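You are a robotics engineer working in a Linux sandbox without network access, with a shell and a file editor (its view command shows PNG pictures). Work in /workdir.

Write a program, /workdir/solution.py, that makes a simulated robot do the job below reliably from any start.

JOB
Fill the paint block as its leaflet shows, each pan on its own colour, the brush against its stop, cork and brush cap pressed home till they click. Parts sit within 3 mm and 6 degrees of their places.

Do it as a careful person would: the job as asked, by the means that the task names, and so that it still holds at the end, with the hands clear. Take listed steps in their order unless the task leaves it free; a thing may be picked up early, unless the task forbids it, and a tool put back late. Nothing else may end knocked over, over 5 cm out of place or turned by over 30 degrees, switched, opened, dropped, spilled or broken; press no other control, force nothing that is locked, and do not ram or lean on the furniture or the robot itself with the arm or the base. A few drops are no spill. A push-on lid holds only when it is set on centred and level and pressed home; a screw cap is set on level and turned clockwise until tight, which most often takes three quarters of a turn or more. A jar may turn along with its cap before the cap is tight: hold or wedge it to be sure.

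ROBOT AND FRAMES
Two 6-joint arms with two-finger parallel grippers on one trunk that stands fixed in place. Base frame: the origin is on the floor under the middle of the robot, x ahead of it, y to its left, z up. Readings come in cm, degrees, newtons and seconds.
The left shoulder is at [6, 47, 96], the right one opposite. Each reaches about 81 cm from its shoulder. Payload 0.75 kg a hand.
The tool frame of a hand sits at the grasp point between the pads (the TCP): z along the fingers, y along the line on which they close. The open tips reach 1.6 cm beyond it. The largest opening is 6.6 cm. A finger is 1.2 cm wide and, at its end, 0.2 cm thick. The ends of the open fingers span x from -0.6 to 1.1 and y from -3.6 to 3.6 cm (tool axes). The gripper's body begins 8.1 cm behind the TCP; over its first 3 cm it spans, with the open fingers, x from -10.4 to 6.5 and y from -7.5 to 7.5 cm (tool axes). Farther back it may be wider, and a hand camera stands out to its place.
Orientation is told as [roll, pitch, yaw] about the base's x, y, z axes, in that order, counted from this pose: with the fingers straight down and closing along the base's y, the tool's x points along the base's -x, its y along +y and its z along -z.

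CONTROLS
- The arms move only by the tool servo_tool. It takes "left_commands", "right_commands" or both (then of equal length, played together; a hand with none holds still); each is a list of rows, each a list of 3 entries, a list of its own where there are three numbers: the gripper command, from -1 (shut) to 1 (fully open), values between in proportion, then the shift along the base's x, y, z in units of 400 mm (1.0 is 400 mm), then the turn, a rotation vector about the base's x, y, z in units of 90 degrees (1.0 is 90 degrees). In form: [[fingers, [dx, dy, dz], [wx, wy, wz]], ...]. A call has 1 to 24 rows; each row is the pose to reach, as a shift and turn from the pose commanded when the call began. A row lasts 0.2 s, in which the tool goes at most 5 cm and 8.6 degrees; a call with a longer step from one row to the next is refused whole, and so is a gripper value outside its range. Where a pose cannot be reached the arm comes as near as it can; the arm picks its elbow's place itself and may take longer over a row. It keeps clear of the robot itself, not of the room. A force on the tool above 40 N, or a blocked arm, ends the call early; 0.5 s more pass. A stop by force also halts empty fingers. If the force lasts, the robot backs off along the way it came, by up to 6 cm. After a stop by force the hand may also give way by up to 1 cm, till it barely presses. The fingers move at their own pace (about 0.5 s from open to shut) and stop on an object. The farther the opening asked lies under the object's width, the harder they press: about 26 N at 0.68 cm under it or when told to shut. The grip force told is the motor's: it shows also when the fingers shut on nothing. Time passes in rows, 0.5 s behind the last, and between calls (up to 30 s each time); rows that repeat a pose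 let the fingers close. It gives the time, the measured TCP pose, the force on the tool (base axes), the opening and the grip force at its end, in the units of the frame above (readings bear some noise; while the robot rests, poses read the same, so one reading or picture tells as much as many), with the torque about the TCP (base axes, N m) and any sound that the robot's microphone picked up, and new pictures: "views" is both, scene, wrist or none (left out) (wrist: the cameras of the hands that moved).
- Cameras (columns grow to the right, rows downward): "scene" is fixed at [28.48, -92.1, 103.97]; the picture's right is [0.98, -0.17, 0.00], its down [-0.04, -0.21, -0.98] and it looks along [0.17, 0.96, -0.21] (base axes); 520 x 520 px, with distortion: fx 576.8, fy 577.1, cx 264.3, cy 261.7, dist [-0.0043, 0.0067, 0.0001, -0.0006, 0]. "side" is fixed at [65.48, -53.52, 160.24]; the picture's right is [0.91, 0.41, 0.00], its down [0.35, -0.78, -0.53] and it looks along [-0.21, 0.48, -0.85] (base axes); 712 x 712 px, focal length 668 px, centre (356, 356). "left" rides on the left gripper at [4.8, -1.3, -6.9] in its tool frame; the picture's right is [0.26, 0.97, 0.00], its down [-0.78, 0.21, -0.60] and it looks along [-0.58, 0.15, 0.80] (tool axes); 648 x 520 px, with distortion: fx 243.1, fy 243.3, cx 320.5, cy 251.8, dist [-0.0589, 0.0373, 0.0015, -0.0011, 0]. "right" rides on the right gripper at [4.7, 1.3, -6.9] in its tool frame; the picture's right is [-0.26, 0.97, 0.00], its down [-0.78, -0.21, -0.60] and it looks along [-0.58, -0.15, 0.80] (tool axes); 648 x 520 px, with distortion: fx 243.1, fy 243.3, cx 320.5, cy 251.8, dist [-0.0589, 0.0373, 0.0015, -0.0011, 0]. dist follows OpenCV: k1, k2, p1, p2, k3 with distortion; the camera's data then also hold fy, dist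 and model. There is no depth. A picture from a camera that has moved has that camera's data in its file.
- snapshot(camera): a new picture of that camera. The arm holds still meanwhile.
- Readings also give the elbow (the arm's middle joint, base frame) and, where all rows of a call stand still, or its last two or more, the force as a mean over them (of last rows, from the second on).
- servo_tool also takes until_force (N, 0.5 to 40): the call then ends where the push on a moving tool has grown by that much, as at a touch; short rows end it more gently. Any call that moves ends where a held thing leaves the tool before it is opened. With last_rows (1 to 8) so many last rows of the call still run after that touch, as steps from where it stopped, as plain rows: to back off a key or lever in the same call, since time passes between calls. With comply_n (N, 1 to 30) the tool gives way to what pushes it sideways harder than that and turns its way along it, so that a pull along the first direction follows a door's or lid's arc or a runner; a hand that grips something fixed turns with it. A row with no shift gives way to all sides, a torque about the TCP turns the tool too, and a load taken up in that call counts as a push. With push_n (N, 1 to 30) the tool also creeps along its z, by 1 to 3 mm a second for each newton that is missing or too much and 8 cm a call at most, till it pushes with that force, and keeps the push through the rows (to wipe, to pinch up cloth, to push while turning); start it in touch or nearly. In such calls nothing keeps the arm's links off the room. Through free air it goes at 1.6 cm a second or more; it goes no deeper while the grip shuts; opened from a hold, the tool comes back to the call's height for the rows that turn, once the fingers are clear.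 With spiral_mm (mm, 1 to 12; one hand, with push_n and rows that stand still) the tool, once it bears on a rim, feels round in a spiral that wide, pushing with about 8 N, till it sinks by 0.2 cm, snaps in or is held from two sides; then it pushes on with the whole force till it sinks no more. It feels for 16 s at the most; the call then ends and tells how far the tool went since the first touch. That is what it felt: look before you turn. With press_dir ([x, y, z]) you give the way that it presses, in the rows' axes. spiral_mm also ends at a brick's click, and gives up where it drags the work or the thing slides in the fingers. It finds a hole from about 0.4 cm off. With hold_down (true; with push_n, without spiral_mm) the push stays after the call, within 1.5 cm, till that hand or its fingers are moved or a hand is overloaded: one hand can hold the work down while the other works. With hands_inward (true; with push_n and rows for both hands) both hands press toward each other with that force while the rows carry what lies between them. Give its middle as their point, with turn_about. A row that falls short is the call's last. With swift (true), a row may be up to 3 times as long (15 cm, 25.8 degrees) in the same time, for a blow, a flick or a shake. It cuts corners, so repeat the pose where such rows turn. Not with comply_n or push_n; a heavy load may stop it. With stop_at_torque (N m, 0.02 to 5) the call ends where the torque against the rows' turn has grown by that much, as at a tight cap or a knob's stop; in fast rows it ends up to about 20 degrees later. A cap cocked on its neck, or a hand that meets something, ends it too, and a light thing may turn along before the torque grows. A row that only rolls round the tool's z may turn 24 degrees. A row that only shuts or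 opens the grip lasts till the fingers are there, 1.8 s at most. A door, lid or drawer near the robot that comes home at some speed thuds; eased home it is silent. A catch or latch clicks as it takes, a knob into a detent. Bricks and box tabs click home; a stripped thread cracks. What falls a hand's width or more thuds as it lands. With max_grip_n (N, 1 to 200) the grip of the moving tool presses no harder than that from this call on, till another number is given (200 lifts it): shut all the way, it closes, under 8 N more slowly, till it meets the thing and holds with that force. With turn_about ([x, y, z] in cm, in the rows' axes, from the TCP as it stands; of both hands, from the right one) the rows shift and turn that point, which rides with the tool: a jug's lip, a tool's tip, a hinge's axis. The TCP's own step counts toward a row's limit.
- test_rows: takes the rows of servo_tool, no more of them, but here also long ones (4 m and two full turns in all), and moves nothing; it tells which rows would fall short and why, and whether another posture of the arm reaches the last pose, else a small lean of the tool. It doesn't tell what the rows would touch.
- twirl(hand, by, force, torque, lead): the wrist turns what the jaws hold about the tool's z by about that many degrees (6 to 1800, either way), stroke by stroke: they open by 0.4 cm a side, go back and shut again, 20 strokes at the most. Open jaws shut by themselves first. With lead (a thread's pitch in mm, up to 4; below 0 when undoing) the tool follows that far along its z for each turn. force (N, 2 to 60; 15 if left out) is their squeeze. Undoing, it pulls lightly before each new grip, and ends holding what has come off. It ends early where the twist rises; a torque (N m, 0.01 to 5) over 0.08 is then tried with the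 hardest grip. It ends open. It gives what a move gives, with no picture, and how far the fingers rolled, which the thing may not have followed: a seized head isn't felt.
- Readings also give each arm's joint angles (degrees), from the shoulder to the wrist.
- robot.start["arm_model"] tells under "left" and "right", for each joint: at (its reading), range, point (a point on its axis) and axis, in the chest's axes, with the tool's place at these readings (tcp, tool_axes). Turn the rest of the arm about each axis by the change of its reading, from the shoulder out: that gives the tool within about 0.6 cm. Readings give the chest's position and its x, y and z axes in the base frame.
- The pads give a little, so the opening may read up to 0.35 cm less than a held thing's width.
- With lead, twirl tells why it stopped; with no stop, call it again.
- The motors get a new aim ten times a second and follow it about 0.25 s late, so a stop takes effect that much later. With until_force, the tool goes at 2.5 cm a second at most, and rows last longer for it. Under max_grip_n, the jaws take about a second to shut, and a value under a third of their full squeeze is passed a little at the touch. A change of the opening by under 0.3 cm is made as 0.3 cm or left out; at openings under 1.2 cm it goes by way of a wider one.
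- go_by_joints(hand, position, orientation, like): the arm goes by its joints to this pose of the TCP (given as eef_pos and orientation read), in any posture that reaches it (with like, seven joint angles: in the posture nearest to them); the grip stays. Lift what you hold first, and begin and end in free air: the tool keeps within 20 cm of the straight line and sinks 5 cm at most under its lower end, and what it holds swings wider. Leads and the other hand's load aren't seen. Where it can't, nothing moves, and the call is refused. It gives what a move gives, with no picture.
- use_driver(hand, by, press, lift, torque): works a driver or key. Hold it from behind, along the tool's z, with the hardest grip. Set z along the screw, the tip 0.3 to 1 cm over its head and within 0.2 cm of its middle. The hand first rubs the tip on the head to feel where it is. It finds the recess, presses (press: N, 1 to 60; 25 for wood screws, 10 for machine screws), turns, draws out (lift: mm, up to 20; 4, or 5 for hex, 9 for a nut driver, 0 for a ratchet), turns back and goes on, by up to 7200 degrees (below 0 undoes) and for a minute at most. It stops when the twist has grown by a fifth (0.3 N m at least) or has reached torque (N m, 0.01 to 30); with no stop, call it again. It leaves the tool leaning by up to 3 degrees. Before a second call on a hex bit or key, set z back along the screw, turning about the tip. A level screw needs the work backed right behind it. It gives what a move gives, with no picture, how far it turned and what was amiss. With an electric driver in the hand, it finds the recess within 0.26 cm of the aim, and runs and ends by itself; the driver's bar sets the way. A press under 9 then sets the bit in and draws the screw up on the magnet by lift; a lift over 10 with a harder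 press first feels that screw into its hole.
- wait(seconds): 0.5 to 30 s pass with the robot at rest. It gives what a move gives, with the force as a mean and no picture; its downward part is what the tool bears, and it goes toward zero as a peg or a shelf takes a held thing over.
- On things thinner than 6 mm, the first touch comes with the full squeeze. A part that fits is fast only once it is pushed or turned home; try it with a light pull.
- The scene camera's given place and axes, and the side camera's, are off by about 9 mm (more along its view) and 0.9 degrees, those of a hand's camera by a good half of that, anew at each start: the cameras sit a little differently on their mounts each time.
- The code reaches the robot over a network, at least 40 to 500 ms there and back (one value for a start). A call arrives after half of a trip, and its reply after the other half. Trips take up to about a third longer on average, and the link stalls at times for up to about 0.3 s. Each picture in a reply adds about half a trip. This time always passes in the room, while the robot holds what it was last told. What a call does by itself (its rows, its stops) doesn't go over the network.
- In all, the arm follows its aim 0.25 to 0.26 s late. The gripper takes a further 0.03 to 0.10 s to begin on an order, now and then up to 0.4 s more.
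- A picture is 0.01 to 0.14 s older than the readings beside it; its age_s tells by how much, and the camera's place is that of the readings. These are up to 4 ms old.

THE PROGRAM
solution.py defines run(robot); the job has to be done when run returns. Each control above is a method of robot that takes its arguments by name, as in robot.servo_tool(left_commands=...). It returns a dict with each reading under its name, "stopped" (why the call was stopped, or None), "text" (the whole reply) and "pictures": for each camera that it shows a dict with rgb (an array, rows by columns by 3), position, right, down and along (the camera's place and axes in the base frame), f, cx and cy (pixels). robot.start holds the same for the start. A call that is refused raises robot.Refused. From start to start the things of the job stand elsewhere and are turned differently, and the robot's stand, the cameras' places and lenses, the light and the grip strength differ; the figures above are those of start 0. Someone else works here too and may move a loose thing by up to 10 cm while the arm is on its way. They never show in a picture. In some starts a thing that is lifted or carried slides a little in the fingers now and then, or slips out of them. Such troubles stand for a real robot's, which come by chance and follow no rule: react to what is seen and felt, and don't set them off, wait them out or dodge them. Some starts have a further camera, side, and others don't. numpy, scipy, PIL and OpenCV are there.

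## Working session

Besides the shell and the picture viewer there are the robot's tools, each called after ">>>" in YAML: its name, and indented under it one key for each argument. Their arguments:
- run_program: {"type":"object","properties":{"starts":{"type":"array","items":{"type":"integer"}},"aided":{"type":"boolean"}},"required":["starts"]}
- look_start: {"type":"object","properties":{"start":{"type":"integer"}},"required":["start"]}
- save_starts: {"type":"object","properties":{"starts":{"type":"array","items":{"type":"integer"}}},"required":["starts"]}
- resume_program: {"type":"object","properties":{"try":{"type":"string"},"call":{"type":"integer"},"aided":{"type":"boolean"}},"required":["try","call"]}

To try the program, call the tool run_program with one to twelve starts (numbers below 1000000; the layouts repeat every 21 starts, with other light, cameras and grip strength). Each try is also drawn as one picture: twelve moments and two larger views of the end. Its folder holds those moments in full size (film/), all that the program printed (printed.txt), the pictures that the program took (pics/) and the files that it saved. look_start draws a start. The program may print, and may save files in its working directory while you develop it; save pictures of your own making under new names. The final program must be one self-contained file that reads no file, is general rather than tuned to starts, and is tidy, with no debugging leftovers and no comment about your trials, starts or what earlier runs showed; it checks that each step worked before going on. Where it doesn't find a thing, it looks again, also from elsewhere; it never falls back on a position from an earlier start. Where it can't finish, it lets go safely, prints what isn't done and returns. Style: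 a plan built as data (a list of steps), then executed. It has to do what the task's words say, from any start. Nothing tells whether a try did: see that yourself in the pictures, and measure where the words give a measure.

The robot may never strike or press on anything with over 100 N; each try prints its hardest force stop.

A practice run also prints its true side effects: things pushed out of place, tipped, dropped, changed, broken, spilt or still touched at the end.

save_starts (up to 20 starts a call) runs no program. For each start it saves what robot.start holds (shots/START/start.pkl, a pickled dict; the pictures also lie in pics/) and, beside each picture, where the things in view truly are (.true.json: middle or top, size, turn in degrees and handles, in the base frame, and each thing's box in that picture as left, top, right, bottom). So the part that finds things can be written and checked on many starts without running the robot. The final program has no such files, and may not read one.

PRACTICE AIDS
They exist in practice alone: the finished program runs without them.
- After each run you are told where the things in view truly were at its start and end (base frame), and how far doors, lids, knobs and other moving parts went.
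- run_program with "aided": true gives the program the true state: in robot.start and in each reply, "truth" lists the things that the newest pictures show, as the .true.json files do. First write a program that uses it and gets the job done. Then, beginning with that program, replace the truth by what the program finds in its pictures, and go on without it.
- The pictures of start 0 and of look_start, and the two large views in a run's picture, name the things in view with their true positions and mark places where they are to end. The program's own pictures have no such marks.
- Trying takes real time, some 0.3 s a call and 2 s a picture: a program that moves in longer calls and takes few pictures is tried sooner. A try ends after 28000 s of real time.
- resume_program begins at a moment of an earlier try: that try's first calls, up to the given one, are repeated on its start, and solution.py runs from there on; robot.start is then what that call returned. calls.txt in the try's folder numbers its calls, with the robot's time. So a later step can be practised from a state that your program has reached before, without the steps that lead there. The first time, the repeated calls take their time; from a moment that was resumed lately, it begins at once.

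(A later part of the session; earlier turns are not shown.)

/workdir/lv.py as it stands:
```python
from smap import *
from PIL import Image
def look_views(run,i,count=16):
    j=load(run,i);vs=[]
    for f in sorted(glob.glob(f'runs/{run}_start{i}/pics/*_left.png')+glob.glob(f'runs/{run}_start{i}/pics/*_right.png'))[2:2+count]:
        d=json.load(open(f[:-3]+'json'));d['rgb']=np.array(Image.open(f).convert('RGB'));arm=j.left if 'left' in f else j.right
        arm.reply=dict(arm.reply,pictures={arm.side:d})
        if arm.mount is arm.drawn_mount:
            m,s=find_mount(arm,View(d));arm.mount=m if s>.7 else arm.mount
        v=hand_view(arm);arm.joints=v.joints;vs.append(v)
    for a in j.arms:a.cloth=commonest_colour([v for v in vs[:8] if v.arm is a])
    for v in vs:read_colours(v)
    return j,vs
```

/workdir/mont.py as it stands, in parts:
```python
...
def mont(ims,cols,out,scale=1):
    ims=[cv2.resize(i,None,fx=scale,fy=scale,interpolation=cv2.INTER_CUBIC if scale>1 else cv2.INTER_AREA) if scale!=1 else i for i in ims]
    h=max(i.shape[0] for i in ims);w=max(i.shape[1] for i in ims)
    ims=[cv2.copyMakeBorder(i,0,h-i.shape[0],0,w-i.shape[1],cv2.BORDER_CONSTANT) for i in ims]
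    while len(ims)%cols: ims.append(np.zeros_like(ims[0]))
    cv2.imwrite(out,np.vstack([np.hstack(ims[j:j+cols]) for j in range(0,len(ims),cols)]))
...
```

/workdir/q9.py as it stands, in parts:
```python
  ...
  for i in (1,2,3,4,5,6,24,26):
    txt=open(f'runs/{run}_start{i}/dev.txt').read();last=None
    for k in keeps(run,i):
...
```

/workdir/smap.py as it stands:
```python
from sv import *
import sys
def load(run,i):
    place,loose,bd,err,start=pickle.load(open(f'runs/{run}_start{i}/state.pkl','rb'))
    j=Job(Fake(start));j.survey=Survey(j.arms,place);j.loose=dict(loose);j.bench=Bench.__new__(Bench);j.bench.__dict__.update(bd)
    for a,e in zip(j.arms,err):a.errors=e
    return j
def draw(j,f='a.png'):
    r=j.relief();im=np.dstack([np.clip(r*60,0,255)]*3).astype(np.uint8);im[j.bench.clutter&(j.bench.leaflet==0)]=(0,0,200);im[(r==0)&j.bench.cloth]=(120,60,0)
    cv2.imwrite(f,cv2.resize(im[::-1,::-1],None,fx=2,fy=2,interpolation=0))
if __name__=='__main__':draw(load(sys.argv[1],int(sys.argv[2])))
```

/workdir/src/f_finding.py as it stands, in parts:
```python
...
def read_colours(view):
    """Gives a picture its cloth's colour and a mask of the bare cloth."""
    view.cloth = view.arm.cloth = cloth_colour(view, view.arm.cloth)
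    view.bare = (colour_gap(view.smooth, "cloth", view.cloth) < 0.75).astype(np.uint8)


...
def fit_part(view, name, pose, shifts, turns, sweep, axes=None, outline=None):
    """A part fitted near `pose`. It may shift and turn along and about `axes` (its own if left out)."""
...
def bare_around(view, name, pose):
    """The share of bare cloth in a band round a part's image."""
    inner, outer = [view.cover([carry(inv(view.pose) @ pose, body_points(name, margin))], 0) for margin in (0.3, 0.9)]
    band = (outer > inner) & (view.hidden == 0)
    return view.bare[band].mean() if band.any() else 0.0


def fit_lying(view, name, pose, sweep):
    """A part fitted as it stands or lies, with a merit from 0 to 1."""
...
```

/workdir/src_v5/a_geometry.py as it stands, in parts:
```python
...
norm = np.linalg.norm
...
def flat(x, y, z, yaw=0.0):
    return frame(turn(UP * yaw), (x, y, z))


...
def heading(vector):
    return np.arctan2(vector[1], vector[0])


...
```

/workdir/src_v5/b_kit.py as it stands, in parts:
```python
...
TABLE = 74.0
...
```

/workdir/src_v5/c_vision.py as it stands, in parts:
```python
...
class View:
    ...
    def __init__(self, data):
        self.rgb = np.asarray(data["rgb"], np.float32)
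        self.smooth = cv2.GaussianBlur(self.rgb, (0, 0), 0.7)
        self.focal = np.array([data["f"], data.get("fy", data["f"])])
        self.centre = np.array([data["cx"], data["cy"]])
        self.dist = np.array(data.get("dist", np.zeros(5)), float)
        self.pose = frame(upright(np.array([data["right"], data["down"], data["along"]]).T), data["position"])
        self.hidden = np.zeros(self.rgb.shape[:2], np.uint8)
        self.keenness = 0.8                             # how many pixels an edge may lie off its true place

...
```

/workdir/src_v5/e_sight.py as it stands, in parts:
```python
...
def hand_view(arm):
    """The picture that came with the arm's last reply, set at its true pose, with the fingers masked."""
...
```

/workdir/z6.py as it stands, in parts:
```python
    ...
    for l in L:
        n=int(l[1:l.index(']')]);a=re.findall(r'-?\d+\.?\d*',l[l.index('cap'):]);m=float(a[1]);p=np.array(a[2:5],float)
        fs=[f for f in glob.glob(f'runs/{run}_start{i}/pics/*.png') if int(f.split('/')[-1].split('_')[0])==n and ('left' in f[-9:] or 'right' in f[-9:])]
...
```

```bash
cd /workdir && grep -c "brush is not between" runs/0[123]*_start*/printed.txt | grep -v ":0"; echo; for f in runs/0[23]*_start*/dev.txt; do n=$(grep -c "pick brush" $f); [ $n -gt 1 ] && [[ $f != *035* ]] && { echo $f; grep -A4 "pick brush" $f | grep "pick brush\|sight brush\|picked\|TROUBLE" | cut -c1-150; }; done | head -90; cat x_drop.py | head -30
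```

```text
runs/035_start0/printed.txt:1
runs/035_start2/printed.txt:2
runs/035_start6/printed.txt:1
runs/035_start7/printed.txt:1

runs/022_start55/dev.txt
[212] pick brush right at [ 42.3 -30.   75.3] lean 15 swerve -95
[213]    sight brush 0.84 0.79 [ 42.36 -29.93  75.34] [ 0.07  0.07  0.04 -0.1  -0.03  0.07]
[216]    picked True 1.15 [-0.08  0.   -0.03 -0.27 -0.04 -0.07]
[225] pick brush right at [39.58 -2.97 76.42] lean 10 swerve -139
[229]    picked True 1.15 [-0.04  0.   -0.01  0.14  0.04  0.04]
runs/023_start62/dev.txt
[216] pick brush right at [ 40.59 -20.53  75.18] lean 15 swerve -138
[217]    sight brush 0.74 0.72 [ 40.57 -20.47  75.26] [-0.02  0.06  0.08 -0.09  0.02 -0.14]
[220]    picked True 1.14 [-0.02  0.   -0.18  0.22  0.22  0.05]
[225] pick brush right at [ 40.25 -18.38  75.2 ] lean 15 swerve -154
[226]    sight brush 0.72 0.70 [ 40.31 -18.23  75.  ] [ 0.06  0.15 -0.2   0.37 -0.21 -0.19]
[229]    picked True 1.18 [ 0.05  0.   -0.04  0.    0.18 -0.22]
runs/023_start64/dev.txt
[174] pick brush right at [ 42.72 -16.7   74.93] lean 15 swerve -143
[175]    sight brush 0.72 0.68 [ 42.57 -16.56  75.42] [-0.16  0.14  0.49 -0.16  0.05 -0.41]
[178]    picked True 1.16 [-0.14  0.   -0.06  0.16 -0.17 -0.15]
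[183] pick brush right at [ 44.02 -13.54  75.71] lean 15 swerve -154
[184]    sight brush 0.81 0.76 [ 44.11 -13.47  75.3 ] [ 0.09  0.07 -0.42 -0.65  0.27  0.29]
[187]    picked True 1.16 [0.06 0.   0.03 0.03 0.13 0.03]
runs/023_start67/dev.txt
[212] pick brush right at [ 49.59 -14.28  74.93] lean 15 swerve -102
[213]    sight brush 0.84 0.79 [ 49.43 -14.71  75.47] [-0.15 -0.43  0.53 -0.77 -0.36  0.8 ]
[216]    picked True 1.1 [-0.02  0.    0.33 -0.28  0.43 -0.42]
[224] pick brush right at [ 53.44 -26.28  75.13] lean 15 swerve 179
[225]    sight brush 0.77 0.61 [ 53.55 -26.22  74.99] [ 0.11  0.06 -0.14  0.13 -0.3   0.05]
[228]    picked True 1.14 [ 0.08  0.   -0.   -0.06  0.32  0.19]
runs/024_start79/dev.txt
[205] pick brush right at [ 44.67 -23.08  75.14] lean 15 swerve -103
[206]    sight brush 0.82 0.76 [ 44.76 -23.19  75.34] [ 0.09 -0.11  0.2  -0.53 -0.18 -0.17]
[209]    picked True 1.15 [-0.05  0.   -0.18  0.25 -0.    0.06]
[218] pick brush right at [39.93 -4.37 76.49] lean 20 swerve -143
[222]    picked True 1.18 [-0.11  0.   -0.09  0.06 -0.03  0.14]
runs/025_start89/dev.txt
[192] pick brush right at [ 56.13 -27.89  75.04] lean 15 swerve -112
[193]    sight brush 0.84 0.80 [ 55.92 -28.13  75.46] [-0.21 -0.24  0.42 -1.29  0.03 -0.67]
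[197]    picked True 1.19 [ 0.    0.    0.02 -0.2   0.05  0.1 ]
[207] pick brush right at [38.69 -1.6  76.49] lean 10 swerve -143
[211]    picked True 1.19 [ 0.08  0.   -0.08 -0.04  0.17  0.12]
runs/031_start48/dev.txt
[232] pick brush right at [ 40.86 -23.11  75.21] lean 15 swerve -115
[233]    sight brush 0.71 0.68 [ 40.83 -23.24  75.35] [-0.03 -0.14  0.14 -1.33 -0.23 -0.35]
[236]    picked True 1.16 [ 0.01  0.    0.02 -0.11  0.15  0.03]
[242] pick brush right at [ 45.55 -16.39  75.14] lean 15 swerve -118
[243]    sight brush 0.88 0.79 [ 45.71 -16.59  74.75] [ 0.16 -0.2  -0.39  0.11  0.02 -0.01]
[246]    picked True 1.16 [ 0.04  0.   -0.05  0.02  0.01  0.05]
runs/031_start49/dev.txt
[236] pick brush right at [ 41.17 -26.03  75.11] lean 15 swerve -105
[237]    sight brush 0.80 0.77 [ 41.22 -26.04  75.17] [ 0.05 -0.01  0.07  0.23  0.06 -0.28]
[240]    picked True 1.17 [ 0.05  0.   -0.02 -0.02  0.27  0.05]
[246] pick brush right at [ 42.17 -22.71  75.36] lean 15 swerve -111
[247]    sight brush 0.95 0.89 [ 41.98 -22.66  75.7 ] [-0.19  0.04  0.34  0.91  0.2   1.02]
[250]    picked True 1.17 [-0.01  0.   -0.06 -0.18  0.03  0.09]
runs/031_start57/dev.txt
[275] pick brush right at [ 39.37 -24.46  75.29] lean 15 swerve -114
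[276]    sight brush 0.80 0.76 [ 39.31 -24.47  75.39] [-0.06 -0.01  0.11 -0.84 -0.15  0.09]
[279]    picked True 1.13 [-0.03  0.   -0.01  0.18  0.08 -0.06]
[285] pick brush right at [ 54.46 -17.85  74.86] lean 15 swerve -113
[286]    sight brush 0.89 0.86 [ 54.53 -17.9   74.72] [ 0.07 -0.06 -0.14  0.12  0.03  0.19]
[289]    picked True 1.16 [ 0.    0.    0.1  -0.26  0.05 -0.01]
runs/032_start2/dev.txt
[79] pick brush right at [ 45.36 -17.23  75.01] lean 15 swerve -100
[80]    sight brush 0.86 0.84 [ 45.32 -17.53  75.45] [-0.04 -0.3   0.45 -1.   -0.52  0.86]
[83]    picked True 1.15 [-0.01  0.    0.02 -0.16  0.04  0.05]
[265] pick brush right at [ 50.88 -16.59  74.94] lean 15 swerve 179
[267]    sight brush 0.88 0.79 [ 51.01 -16.79  74.89] [ 0.13 -0.21 -0.05 -0.5   0.81  1.2 ]
[270]    picked True 1.15 [0.29 0.   0.17 0.11 0.56 0.09]
# stress test: the fingers let go in mid-carry now and then
_rng=[];_dropped={}
_fo2=Arm.follow
def _dropper(arm,path,*a,**k):
    if not _rng:_rng.append(np.random.default_rng(int(abs(arm.robot.start['left_eef_pos'][0]*1000+arm.robot.start['right_eef_pos'][1]*77))+DROP_SEED))
    r=_rng[0]
    if arm.part and sys._getframe(1).f_code.co_name=='travel' and len(path)>8 and _dropped.get(arm.part,0)<1 and r.random()<DROP_P.get(arm.part,DROP_P['pan']):
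        _dropped[arm.part]=1
        aims=arm.aims_for(path);n=int(r.integers(4,min(len(aims)-1,21)));batch=aims[:n+2];c=arm.commands(batch)
        for row in next(iter(c.values()))[n-1:]:row[0]=float(min((span(arm.part,arm.hold)+.5)/OPEN*2-1,1))
        arm.parked=False;arm.note(arm.robot.servo_tool(**c,views='none'),batch[-1])
        log('DROPPED',arm.part,'row',n,'of',len(aims),(arm.pose@arm.held)[:3,3]);print('(let go of',arm.part,')')
        _fo2(arm,[arm.joints],rest=3,free=False)
        raise Trouble('the held thing left the tool')
    return _fo2(arm,path,*a,**k)
Arm.follow=_dropper
DROP_SEED=7;DROP_P=dict(pan=.13,dish=.3,pot=.5,cork=.5,brush=.35,cap=.7)
```

```bash
cd /workdir && ls runs/035_start0/pics | grep png | tr '\n' ' ' | cut -c600-1100; cat > z12.py <<'EOF'
from lv import *
import re
ims=[]
for d in sys.argv[1:]:
    run,i=d.split(':');i=int(i)
    L=[l for l in open(f'runs/{run}_start{i}/dev.txt') if 'sight brush' in l]
    j,vs=look_views(run,i,8)
    for l in L:
        n=int(l[1:l.index(']')]);a=re.findall(r'-?\d+\.?\d*',l[l.index('brush'):]);m=float(a[1]);p=np.array(a[2:5],float)
        fs=[f for f in glob.glob(f'runs/{run}_start{i}/pics/*_right.png') if int(f.split('/')[-1].split('_')[0])==n]
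        if not fs or m<.3:print('no pic',n);continue
        f=fs[0];D=json.load(open(f[:-3]+'json'));D['rgb']=np.array(Image.open(f).convert('RGB'));arm=j.right
        arm.reply=dict(arm.reply,pictures={arm.side:D},right_grip_width=2.9);v=hand_view(arm);read_colours(v)
        fit=max((fit_lying(v,'brush',flat(*p,y),1.2) for y in np.radians(range(0,360,12))),key=lambda f:f.merit)
        print(run,i,n,p,m,'refit',fit.world[:3,3],round(fit.merit,2),'bare',round(bare_around(v,'brush',fit.world),2),flush=True)
        ims.append(v.rgb[:,:,::-1].astype(np.uint8).copy())
mont(ims[:12],4,'a.png',.6)
EOF
python z12.py 035:0 035:2 035:7 035:6 023:67 031:48 031:57 031:49 023:62 023:64
```

```text
 132_right.png 134_right.png 141_right.png 143_right.png 145_right.png 146_right.png 147_right.png 153_right.png 161_right.png 162_right.png 164_right.png 171_right.png 173_right.png 174_right.png 181_right.png 201_right.png 202_right.png 
no pic 94
no pic 102
no pic 104
no pic 111
no pic 115
035 2 68 [ 45.39 -17.53  75.49] 0.81 refit [ 45.18 -17.32  75.71] 0.1 bare 0.36
no pic 77
035 2 79 [ 58.06 -18.37  75.15] 0.68 refit [ 58.06 -18.37  75.15] 0.0 bare 0.86
no pic 86
no pic 92
no pic 101
no pic 110
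no pic 112
no pic 120
035 7 124 [ 56.67 -17.12  74.78] 0.86 refit [ 56.67 -17.12  75.15] 0.0 bare 1.0
no pic 83
035 6 92 [ 44.91 -43.12  74.78] 0.64 refit [ 44.08 -42.91  75.1 ] 0.0 bare 1.0
no pic 94
035 6 102 [ 45.43 -43.24  75.05] 0.34 refit [ 43.75 -43.18  75.09] 0.0 bare 1.0
no pic 104
no pic 213
no pic 224
no pic 225
031 48 233 [ 40.83 -23.24  75.35] 0.68 refit [ 39.63 -24.44  75.15] 0.0 bare 0.0
031 48 243 [ 45.71 -16.59  74.75] 0.79 refit [ 44.51 -17.79  75.15] 0.0 bare 1.0
no pic 276
031 57 286 [ 54.53 -17.9   74.72] 0.86 refit [ 53.33 -19.1   75.15] 0.0 bare 1.0
no pic 237
no pic 247
no pic 217
023 62 226 [ 40.31 -18.23  75.  ] 0.7 refit [ 39.11 -19.43  75.15] 0.0 bare 0.0
no pic 175
no pic 184
```

```bash
cd /workdir && cat > z12.py <<'EOF'
from lv import *
import re
ims=[]
for d in sys.argv[1:]:
    run,i=d.split(':');i=int(i)
    L=[l for l in open(f'runs/{run}_start{i}/dev.txt') if 'sight brush' in l]
    j,vs=look_views(run,i,8);F={int(f.split('/')[-1].split('_')[0]):f for f in glob.glob(f'runs/{run}_start{i}/pics/*_right.png')}
    for l in L:
        n=int(l[1:l.index(']')]);a=re.findall(r'-?\d+\.?\d*',l[l.index('brush'):]);m=float(a[1]);p=np.array(a[2:5],float)
        if m<.3:continue
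        best=None
        for k in sorted(F):
            if not n-1<=k<=n+25:continue
            D=json.load(open(F[k][:-3]+'json'))
            if norm(np.array(D['position'])-p)>16:continue
            D['rgb']=np.array(Image.open(F[k]).convert('RGB'));arm=j.right
            arm.reply=dict(arm.reply,pictures={arm.side:D},right_grip_width=2.9);v=hand_view(arm);read_colours(v)
            h=heading(v.tool[:3,0])
            fit=max((fit_lying(v,'brush',flat(*p,h+y),1.2) for y in np.radians([-40,-20,0,20,40,140,160,180,200,220])),key=lambda f:f.merit)
            if fit.merit>.3:best=(k,v,fit);break
        if not best:print('none',n);continue
        k,v,fit=best
        sh=[fit_part(v,'brush',flat(*fit.world[:2,3],TABLE+z,heading(fit.world[:3,0])),[1,1,.04],[.01,1,6],[1.2,1.2,0]).share for z in(.65,1.2)]
        print(run,i,n,k,p,m,'refit',fit.world[:3,3],round(fit.merit,2),'bare',round(bare_around(v,'brush',fit.world),2),np.round(sh,2),flush=True)
        ims.append(v.rgb[:,:,::-1].astype(np.uint8).copy())
mont(ims[:12],4,'a.png',.6)
EOF
python z12.py 035:0 035:2 035:7 035:6 023:67 031:48 031:57 031:49 023:62 023:64
```

```text
035 0 94 112 [ 41.52 -18.72  75.07] 0.69 refit [ 41.69 -18.96  75.53] 0.37 bare 0.66 [0.48 0.75]
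035 0 102 127 [ 53.67 -32.94  74.87] 0.6 refit [ 53.57 -33.07  76.  ] 0.43 bare 0.9 [0.35 0.45]
035 0 104 127 [ 54.13 -32.84  75.17] 0.66 refit [ 53.78 -33.05  75.52] 0.33 bare 0.9 [0.36 0.46]
035 0 115 127 [ 53.66 -32.91  74.86] 0.71 refit [ 53.65 -33.06  75.88] 0.36 bare 0.9 [0.38 0.46]
035 2 68 91 [ 45.39 -17.53  75.49] 0.81 refit [ 45.39 -17.52  75.48] 0.83 bare 0.54 [0.61 0.77]
035 2 77 97 [ 57.85 -18.38  74.94] 0.8 refit [ 57.85 -18.31  75.43] 0.65 bare 0.86 [0.4  0.62]
035 2 79 97 [ 58.06 -18.37  75.15] 0.68 refit [ 57.96 -18.24  75.42] 0.63 bare 0.85 [0.44 0.64]
035 2 86 97 [ 57.92 -18.35  75.1 ] 0.76 refit [ 57.86 -18.32  75.31] 0.58 bare 0.87 [0.4  0.62]
035 2 92 97 [ 57.57 -17.81  74.85] 0.87 refit [ 57.84 -18.31  75.45] 0.58 bare 0.87 [0.45 0.67]
none 101
035 7 110 135 [ 56.52 -17.74  74.79] 0.84 refit [ 56.43 -17.7   75.83] 0.75 bare 0.88 [0.45 0.44]
035 7 112 135 [ 56.88 -17.63  75.13] 0.75 refit [ 56.43 -17.71  75.85] 0.72 bare 0.88 [0.45 0.47]
035 7 124 135 [ 56.67 -17.12  74.78] 0.86 refit [ 56.43 -17.71  75.84] 0.74 bare 0.88 [0.44 0.46]
035 6 83 108 [ 40.83 -23.2   75.31] 0.66 refit [ 40.83 -23.19  75.31] 0.65 bare 0.61 [0.7  0.72]
035 6 92 114 [ 44.91 -43.12  74.78] 0.64 refit [ 45.13 -43.15  75.69] 0.33 bare 0.87 [0.39 0.52]
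035 6 94 114 [ 45.3  -43.21  75.09] 0.68 refit [ 45.13 -43.15  75.69] 0.32 bare 0.87 [0.38 0.52]
035 6 102 114 [ 45.43 -43.24  75.05] 0.34 refit [ 45.13 -43.15  75.69] 0.32 bare 0.87 [0.38 0.52]
035 6 104 114 [ 45.11 -43.27  74.72] 0.68 refit [ 45.13 -43.15  75.69] 0.32 bare 0.87 [0.38 0.52]
none 213
none 224
none 225
none 233
none 243
none 276
none 286
none 237
none 247
none 217
none 226
none 175
none 184
```

View /workdir/a.png

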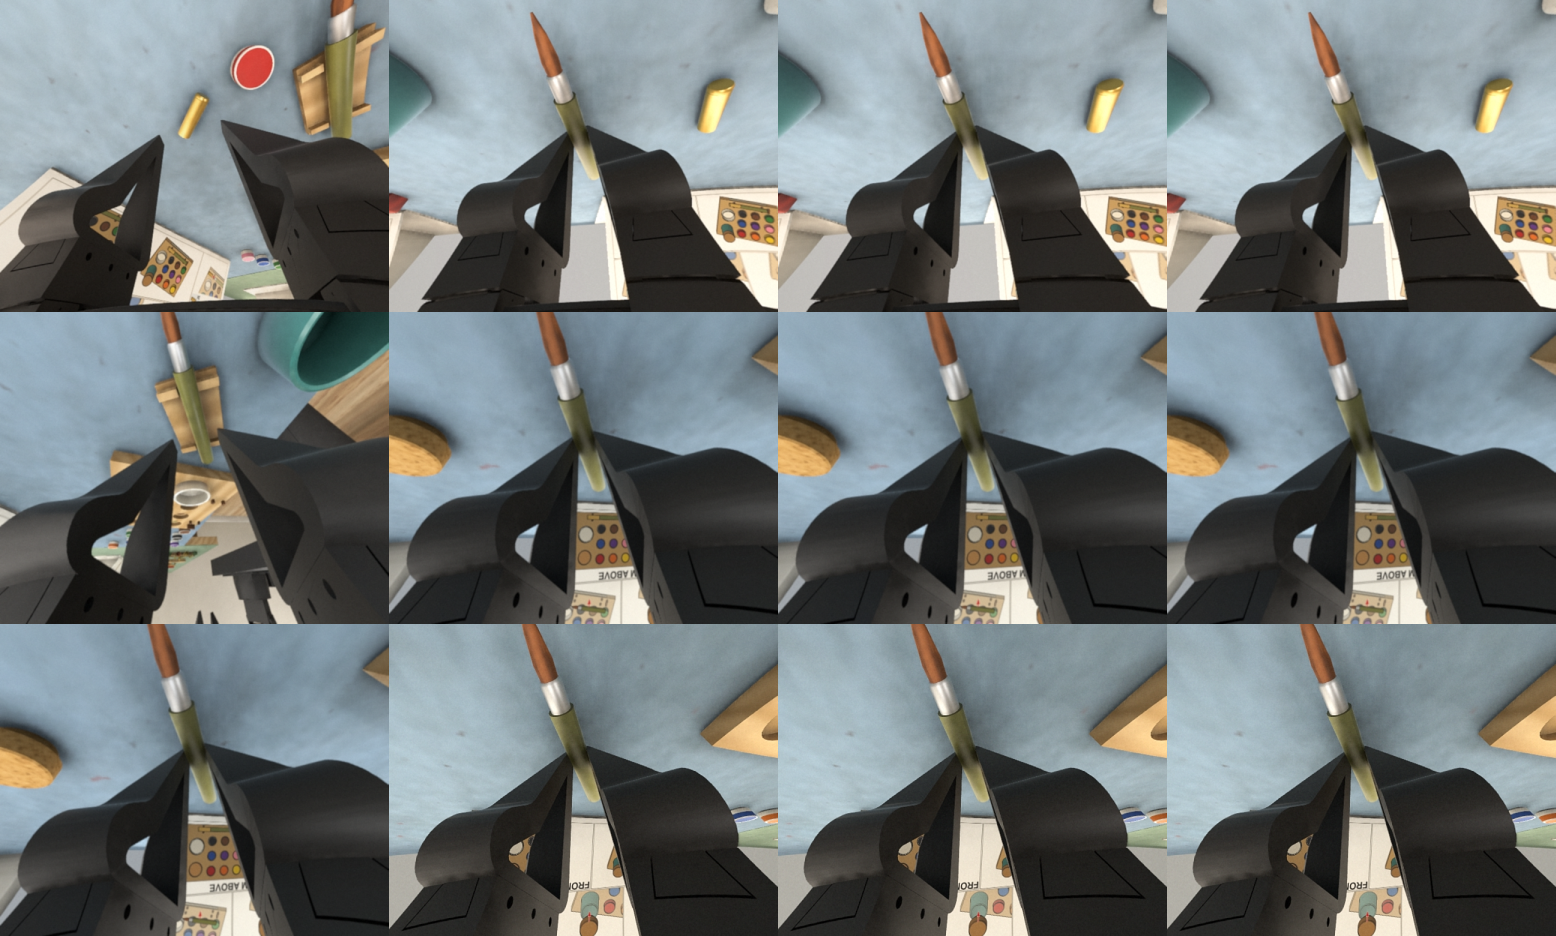

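```bash
cd /workdir && wc -l src/*.py && cat src/b_kit.py && cat src/f_finding.py
```

```text
    91 src/a_geometry.py
    48 src/b_kit.py
   312 src/c_vision.py
   253 src/d_arm.py
    86 src/e_sight.py
   251 src/f_finding.py
   107 src/fb_fallen.py
   112 src/g_bench.py
   339 src/h_scene.py
   382 src/i_hands.py
   143 src/j_block.py
   280 src/k_job.py
    46 src/l_run.py
  2450 total
# ---------------------------------------------------------------- the kit, as its leaflet shows it

TABLE = 74.0
BLOCK_HALF = np.array([10.0, 8.2])
BLOCK_HEIGHT = 1.6
WELL_DEPTH = 0.7
DISH_FLOOR = 1.2                                        # over the table, when the dish is in its well

# Colours as they look where the table's cloth looks like CLOTH.
CLOTH = np.array([160.0, 183.0, 200.0])
WOOD = np.array([250.0, 205.0, 140.0])
WHITE = np.array([280.0, 277.0, 270.0])
PAINT = {"red": (232, 83, 77), "orange": (280, 175, 105), "yellow": (280, 250, 105),
         "blue": (103, 135, 215), "purple": (146, 98, 185), "pink": (280, 197, 216),
         "black": (90, 87, 86), "brown": (159, 115, 88), "green": (114, 177, 103)}
COLOURS = dict(PAINT, cloth=CLOTH, dish=(240, 236, 226), pot=(65, 125, 116), cork=(238, 187, 112),
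               brush=(146, 146, 90), ferrule=(225, 222, 220), bristles=(180, 110, 72), cap=(245, 210, 105),
               white=WHITE)
DARKEST = {"cloth": 0.5, "dish": 0.6, "pot": 0.25, "brush": 0.6, "ferrule": 0.55, "bristles": 0.55, "cap": 0.4,
           "white": 0.6}
BRIGHTEST = {"cap": 1.7}
LENIENCE = {"ferrule": 0.5, "bristles": 0.7, "cap": 0.6}

# Round parts stand on a foot (radius, height); rods lie on their side (radius, length).
CAPPED = "capped brush"
SIZES = {**{name: (1.4, 1.6) for name in PAINT}, "dish": (2.4, 1.8), "pot": (2.0, 4.2), "cork": (2.0, 2.2),
         "brush": (0.65, 12.6), "cap": (0.65, 4.2), CAPPED: (0.65, 13.8)}
PARTS = [name for name in SIZES if name != CAPPED]
BRUSHES, RODS = ("brush", CAPPED), ("brush", CAPPED, "cap")

# The height of a rod's axis over the table, and its doubt: the brush may lie on its rest or beside it.
LYING = {"brush": (1.15, 0.3), CAPPED: (0.65, 0.04), "cap": (0.65, 0.04)}

BRUSH_TIP, CAP_MOUTH = 6.3 * AHEAD, -2.1 * AHEAD

# Wells in the block's frame, whose origin is the middle of its top: x, y, radius.
WELLS = {name: (1.6 - 4.4 * (i % 3), 5.6 - 4.4 * (i // 3), 1.45) for i, name in enumerate(PAINT)}
WELLS.update(dish=(6.6, -1.6, 2.45), pot=(6.6, 5.0, 2.05))

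# The brush's bed along the block's edge: its stop and its two pairs of pegs.
BED = -6.7
FITTINGS = [box_corners((-7.2, BED - 0.8, 0), (-6.6, BED + 0.8, 1.0))] + [
    box_corners((x - 0.3, BED - 1.1, 0), (x + 0.3, BED + 1.1, 0.62)) for x in (-4.8, 4.8)]

# Where each part belongs. The brush's x points to its tip, the cap's to its closed end.
HOMES = {name: flat(x, y, -WELL_DEPTH) for name, (x, y, _) in WELLS.items()}
HOMES.update({"cork": shifted(HOMES["pot"], UP * 3.24), "cap": flat(4.5, BED, 0.65),
              **{name: flat(-0.3, BED, 0.65) for name in BRUSHES}})
# ---------------------------------------------------------------- finding things on the table

BENCH_LOW, BENCH_HIGH = np.array([34.0, -62.0]), np.array([84.0, 48.0])


def hue(colours):
    return np.log((colours[..., :2] + 1) / (colours[..., 2:] + 1))


def spot_block(view):
    """The middle and the yaw (to a half turn) of the best block-sized patch of bare wood in a picture."""
    step = 0.5
    picture, seen = view.from_above(BENCH_LOW, BENCH_HIGH, TABLE + BLOCK_HEIGHT, step)
    warmth = (hue(picture) - hue(view.arm.cloth))[..., 0]
    wooden = (np.clip((warmth - 0.44) / 0.12, -1, 1) * seen).astype(np.float32)
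    cells = np.stack(np.meshgrid(*[np.arange(-32, 33) * step] * 2, indexing="ij"), -1)
    best = []
    for yaw in np.radians(np.arange(0, 180, 6)):
        beyond = (abs(cells @ turn(UP * yaw)[:2, :2]) - BLOCK_HALF).max(-1)
        merit = cv2.filter2D(wooden, -1, 1.0 * (beyond < 0) - 0.7 * ((beyond > 0) & (beyond < 2.5)),
                             borderType=cv2.BORDER_CONSTANT)
        cell = np.unravel_index(merit.argmax(), merit.shape)
        best.append((merit[cell], *(BENCH_LOW + step * np.array(cell)), yaw))
    return np.array(max(best)[1:])


def fit_block(view, block, filled=(), mask=None, slack=1.0):
    """The block's outline fitted to a picture, looked for within `slack` cm of where it is thought to be."""
    def outline(eye):
        return block_outline(eye, filled)

    expected = inv(view.pose) @ block
    table, rough = outline(inv(expected)[:3, 3]), slack > 1.5
    poses = np.vstack([swept(expected @ flat(0, 0, 0, yaw), expected[:3, :2], [slack] * 2, [slack / 7] * 2)
                       for yaw in np.radians([-8, -4, 0, 4, 8] if rough else [0])])
    start = best_of(view, poses, table, mask, 2.5 if rough else 1.5)
    return Fit(view, outline, start, spread_of(np.eye(3), [2] * 3, [5] * 3),
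               [12, 10, 8, 6, 4, 3, 2, 2] if rough else [5, 4, 3, 2, 2], mask=mask)


def search_block(views, filled=()):
    """The picture and the fit that show the block best, or None."""
    found = []
    for view in views:
        place = spot_block(view)
        for quarter in range(4):
            fit = fit_block(view, block_at(place + (0, 0, quarter * np.pi / 2)), filled, slack=2.0)
            if fit.loose_share > 0.85 and fit.sought > 180 and tilt(view.pose @ fit.pose) < 0.25:
                found.append((fit.sought * fit.share ** 4, view, fit))
    return max(found, key=lambda entry: entry[0])[1:] if found else None


def place_of(pose):
    return np.array([pose[0, 3], pose[1, 3], heading(pose[:3, 0])])


def table_colours(view):
    picture, seen = view.from_above(BENCH_LOW, BENCH_HIGH - (20, 0), TABLE, 0.5)
    return picture[seen & (picture[..., 2] > 70)]


def commonest_colour(views):
    """The cloth's colour in one camera's pictures of the table, which tells that camera's cast."""
    colours = np.vstack([table_colours(view) for view in views])[::20]
    return colours[(norm(hue(colours)[:, None] - hue(colours), axis=-1) < 0.04).sum(1).argmax()]


def cloth_colour(view, usual):
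    """The cloth's colour in a picture, which tells its exposure; `usual` if too little of it shows."""
    colours = table_colours(view)
    like = norm(hue(colours) - hue(usual), axis=1) < 0.06
    return np.median(colours[like], axis=0) if like.sum() > 100 else usual


def colour_gap(seen, name, cloth, shadow=1.0):
    """How far colours lie from one of the kit's, in usual amounts, allowing for light and shade."""
    shades = np.geomspace(shadow * DARKEST.get(name, 0.8), BRIGHTEST.get(name, 1.15), 10)[:, None]
    expected = np.log(np.minimum(shades * COLOURS[name] * cloth / CLOTH, 255) + 20).astype(np.float32)
    seen = np.log(np.asarray(seen, np.float32) + 20)
    squares = (seen ** 2).sum(-1)[..., None] - 2 * seen @ expected.T + (expected ** 2).sum(1)
    return np.sqrt(np.maximum(squares.min(-1), 0)) / 0.12


def read_colours(view):
    """Gives a picture its cloth's colour and a mask of the bare cloth."""
    view.cloth = view.arm.cloth = cloth_colour(view, view.arm.cloth)
    view.bare = (colour_gap(view.smooth, "cloth", view.cloth) < 0.75).astype(np.uint8)


def brassy(view, colours):
    """A weight that is low for wood and cork, which look much like the cap's brass but are redder."""
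    tints = (colours + 5) * CLOTH / view.cloth
    return np.interp(tints @ (0, 1, -0.15) / tints.sum(-1), (0.312, 0.324), (0.15, 1))


def spot_part(view, name, height, colour=None):
    """Poses on the table at which a patch has the part's shape and its main colour or this one, the best first."""
    step, (radius, length) = 0.25, SIZES[name]
    low = np.maximum(BENCH_LOW, view.pose[:2, 3] - 30)
    high = np.minimum(BENCH_HIGH, view.pose[:2, 3] + 34)
    picture, seen = view.from_above(low, high, height + (0 if name in RODS else length), step)
    gaps = colour_gap(picture, colour or next(iter(patches(name))), view.cloth)
    like = (np.exp(-gaps ** 2 / 2) * seen).astype(np.float32)
    if name == "cap":
        like *= brassy(view, picture)
    cells = np.stack(np.meshgrid(*[np.arange(-26, 27) * step] * 2, indexing="ij"), -1)
    yaws = np.radians(np.arange(0, 180, 10)) if name in RODS else [0.0]
    merits = []
    for yaw in yaws:
        if name in RODS:
            beyond = (abs(cells @ turn(UP * yaw)[:2, :2]) - (min(length / 2, 4.5), radius)).max(-1)
        else:
            beyond = norm(cells, axis=-1) - radius + 0.15
        inside, around = beyond < 0, (beyond > 0.5) & (beyond < 1.3)
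        merits.append(cv2.filter2D(like, -1, inside / inside.sum() - around / around.sum(),
                                   borderType=cv2.BORDER_CONSTANT))
    merits, poses = np.array(merits), []
    for _ in range(3):
        k, i, j = np.unravel_index(merits.argmax(), merits.shape)
        if merits[k, i, j] > 0.15:
            pose = flat(low[0] + step * i, low[1] + step * j, height, yaws[k])
            poses += [pose @ flat(0, 0, 0, end) @ flat(1.8, 0, 0) for end in (0, np.pi)] if name in BRUSHES else [pose]
        merits[:, max(i - 12, 0):i + 13, max(j - 12, 0):j + 13] = 0
    return poses


def fit_part(view, name, pose, shifts, turns, sweep, axes=None, outline=None):
    """A part fitted near `pose`. It may shift and turn along and about `axes` (its own if left out)."""
    outline = outline or (lambda eye: part_outline(name, eye))
    view = view.tints() if name in RODS else view
    expected = inv(view.pose) @ pose
    axes = expected[:3, :3] if axes is None else view.pose[:3, :3].T @ axes
    yaws = np.radians([-6, -3, 0, 3, 6]) if name in RODS and turns[2] > 3 else [0]
    steps = np.maximum(np.array(sweep) / 9, 0.1)
    poses = np.vstack([swept(expected @ flat(0, 0, 0, yaw), axes, sweep, steps) for yaw in yaws])
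    start = best_of(view, poses, outline(inv(expected)[:3, 3]))
    fit = Fit(view, outline, expected, spread_of(axes, shifts, turns), [4, 3, 2, 2], start)
    fit.world = view.pose @ fit.pose
    return fit


def strip(start, end):
    """Points along a rod."""
    return np.array([[x, y, 0] for x in np.linspace(start, end, 8) for y in (-0.15, 0, 0.15)])


def patches(name):
    """Points of a part that show one colour, by the colour's name."""
    radius, height = SIZES[name]
    if name == "brush":
        return {"brush": strip(-5.3, 2.3), "ferrule": strip(3.2, 3.8), "bristles": strip(4.6, 5.3)}
    if name == CAPPED:
        return {"brush": strip(-5.3, 2.3), "cap": strip(3.2, 6.4)}
    if name == "cap":
        return {"cap": strip(-1.5, 1.5)}
    radii = [radius - 0.15] * 2 if name == "dish" else [0.35 * radius, 0.65 * radius]
    return {name: np.vstack([ring(12) * r for r in radii]) + height * UP}


def colour_at(view, points):
    pixels = view.pixels(points)
    shown = view.clear(pixels)
    return np.median(sample(view.rgb, pixels)[shown], axis=0) if shown.mean() > 0.3 else None


def colour_merit(view, name, pose):
    """How well the picture shows the part's colours at this pose, from 0 to 1."""
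    gaps = []
    for patch, points in patches(name).items():
        colour = colour_at(view, carry(pose, points))
        gaps.append(2.0 if colour is None else colour_gap(colour, patch, view.cloth) * LENIENCE.get(patch, 1.0))
    return float(np.exp(-np.sum(np.square(gaps)) / 5))


def body_points(name, margin=0.0):
    """Points that span a part, in its own frame."""
    radius, length = SIZES[name]
    if name in RODS:
        hoop = (radius + margin) * ring(8)[:, [2, 0, 1]]
        return np.vstack([hoop + x * AHEAD for x in np.linspace(-1, 1, int(length)) * (length / 2 + margin)])
    return np.vstack([(radius + margin) * ring(12) + z * UP for z in (0, length + margin)])


def bare_around(view, name, pose):
    """The share of bare cloth in a band round a part's image."""
    inner, outer = [view.cover([carry(inv(view.pose) @ pose, body_points(name, margin))], 0) for margin in (0.3, 0.9)]
    band = (outer > inner) & (view.hidden == 0)
    return view.bare[band].mean() if band.any() else 0.0


def fit_lying(view, name, pose, sweep):
    """A part fitted as it stands or lies, with a merit from 0 to 1."""
    height, doubt = LYING.get(name, (0.0, 0.15))
    pose = flat(*pose[:2, 3], TABLE + height, heading(pose[:3, 0]))
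    fit = fit_part(view, name, pose, [1, 1, doubt], [0.01, 1, 6] if name in RODS else [1, 1, 0.01], [sweep, sweep, 0])
    fit.merit = fit.share * min(1.0, fit.shown / 0.85) * colour_merit(view, name, fit.world)
    if fit.merit > 0.1:
        too_little, enough = {"brush": (-0.06, 0.24), "cap": (0.3, 0.9)}.get(name, (-0.17, 0.68))
        sharpness = max(fit.share - 0.65, 0) * (name == "cap")      # a sharp outline makes up for near neighbours
        fit.merit *= np.interp(bare_around(view, name, fit.world) + sharpness, (too_little, enough), (0, 1))
    return fit


def fit_seated(view, name, pose):
    """A part fitted as it sits on the block, perhaps aslant, with a merit from 0 to 1."""
    if name in RODS:
        fits = [fit_part(view, name, pose, [0.6, 0.4, 0.3], [0.01, 3, 4], [1.2 * k, 0.8 * k, 0]) for k in (0.25, 1)]
    else:
        fits = [fit_part(view, name, pose, [0.3] * 3, [10, 10, 0.01], [0.8 * k] * 3,
                         outline=lambda eye: round_outline(name, eye, sunk=True)) for k in (0.25, 1)]
    fit = max(fits, key=lambda fit: fit.share)
    fit.merit = fit.share * colour_merit(view, name, fit.world)
    return fit


def is_home(miss):
    return norm(miss[:2, 3]) < 0.3 and abs(miss[2, 3]) < 0.25 and tilt(miss) < np.radians(4)


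def shows_mouth(view, pose):
    """Whether the end of the cap at its -x, which faces the camera, is dark inside."""
    face = colour_at(view, carry(pose, 0.25 * ring(8)[:, [2, 0, 1]] + CAP_MOUTH))
    side = colour_at(view, carry(pose, strip(-1.5, 1.5)))
    if face is None or side is None:
        raise Trouble("the cap's end is hidden")
    return face.sum() < 0.17 * side.sum()


def shows(view, name, pose):
    """Whether a picture should show a part at this pose, whole and near enough."""
    points = carry(pose, np.vstack(list(patches(name).values())))
    return view.clear(view.pixels(points)).all() and norm(pose[:3, 3] - view.pose[:3, 3]) < 40


def find_parts(views, names, vacant):
    """Poses of the named parts that these pictures show, at places which `vacant` allows."""
    sites, poses, merits = [], {}, {}
    for name in names:
        height, sweep = TABLE + LYING.get(name, [0.0])[0], {"pot": 2.0, "dish": 1.2, "brush": 1.2}.get(name, 0.7)
        fits = [fit_lying(view, name, pose, sweep) for view in views
                for pose in spot_part(view, name, height) if vacant(name, pose[:3, 3])]
        for fit in sorted(fits, key=lambda fit: -fit.merit)[:10]:
            site = next((k for k, point in enumerate(sites) if norm(point - fit.world[:2, 3]) < 2), len(sites))
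            if fit.merit < 0.25 or (name, site) in poses or not vacant(name, fit.world[:3, 3]):
                continue
            sites[site:site + 1] = [fit.world[:2, 3]]
            others = [fit_lying(view, name, fit.world, 1.0).merit for view in views if shows(view, name, fit.world)]
            best = sorted(others + [fit.merit], reverse=True)[:4]
            poses[name, site], merits[name, site] = fit.world, np.sum(best) / (len(best) + 0.5)
    table = np.array([[merits.get((name, site), 0.0) for site in range(len(sites) + 1)] for name in names], ndmin=2)
    return {names[i]: poses[names[i], site] for i, site in zip(*linear_sum_assignment(-table)) if table[i, site] > 0.25}
```

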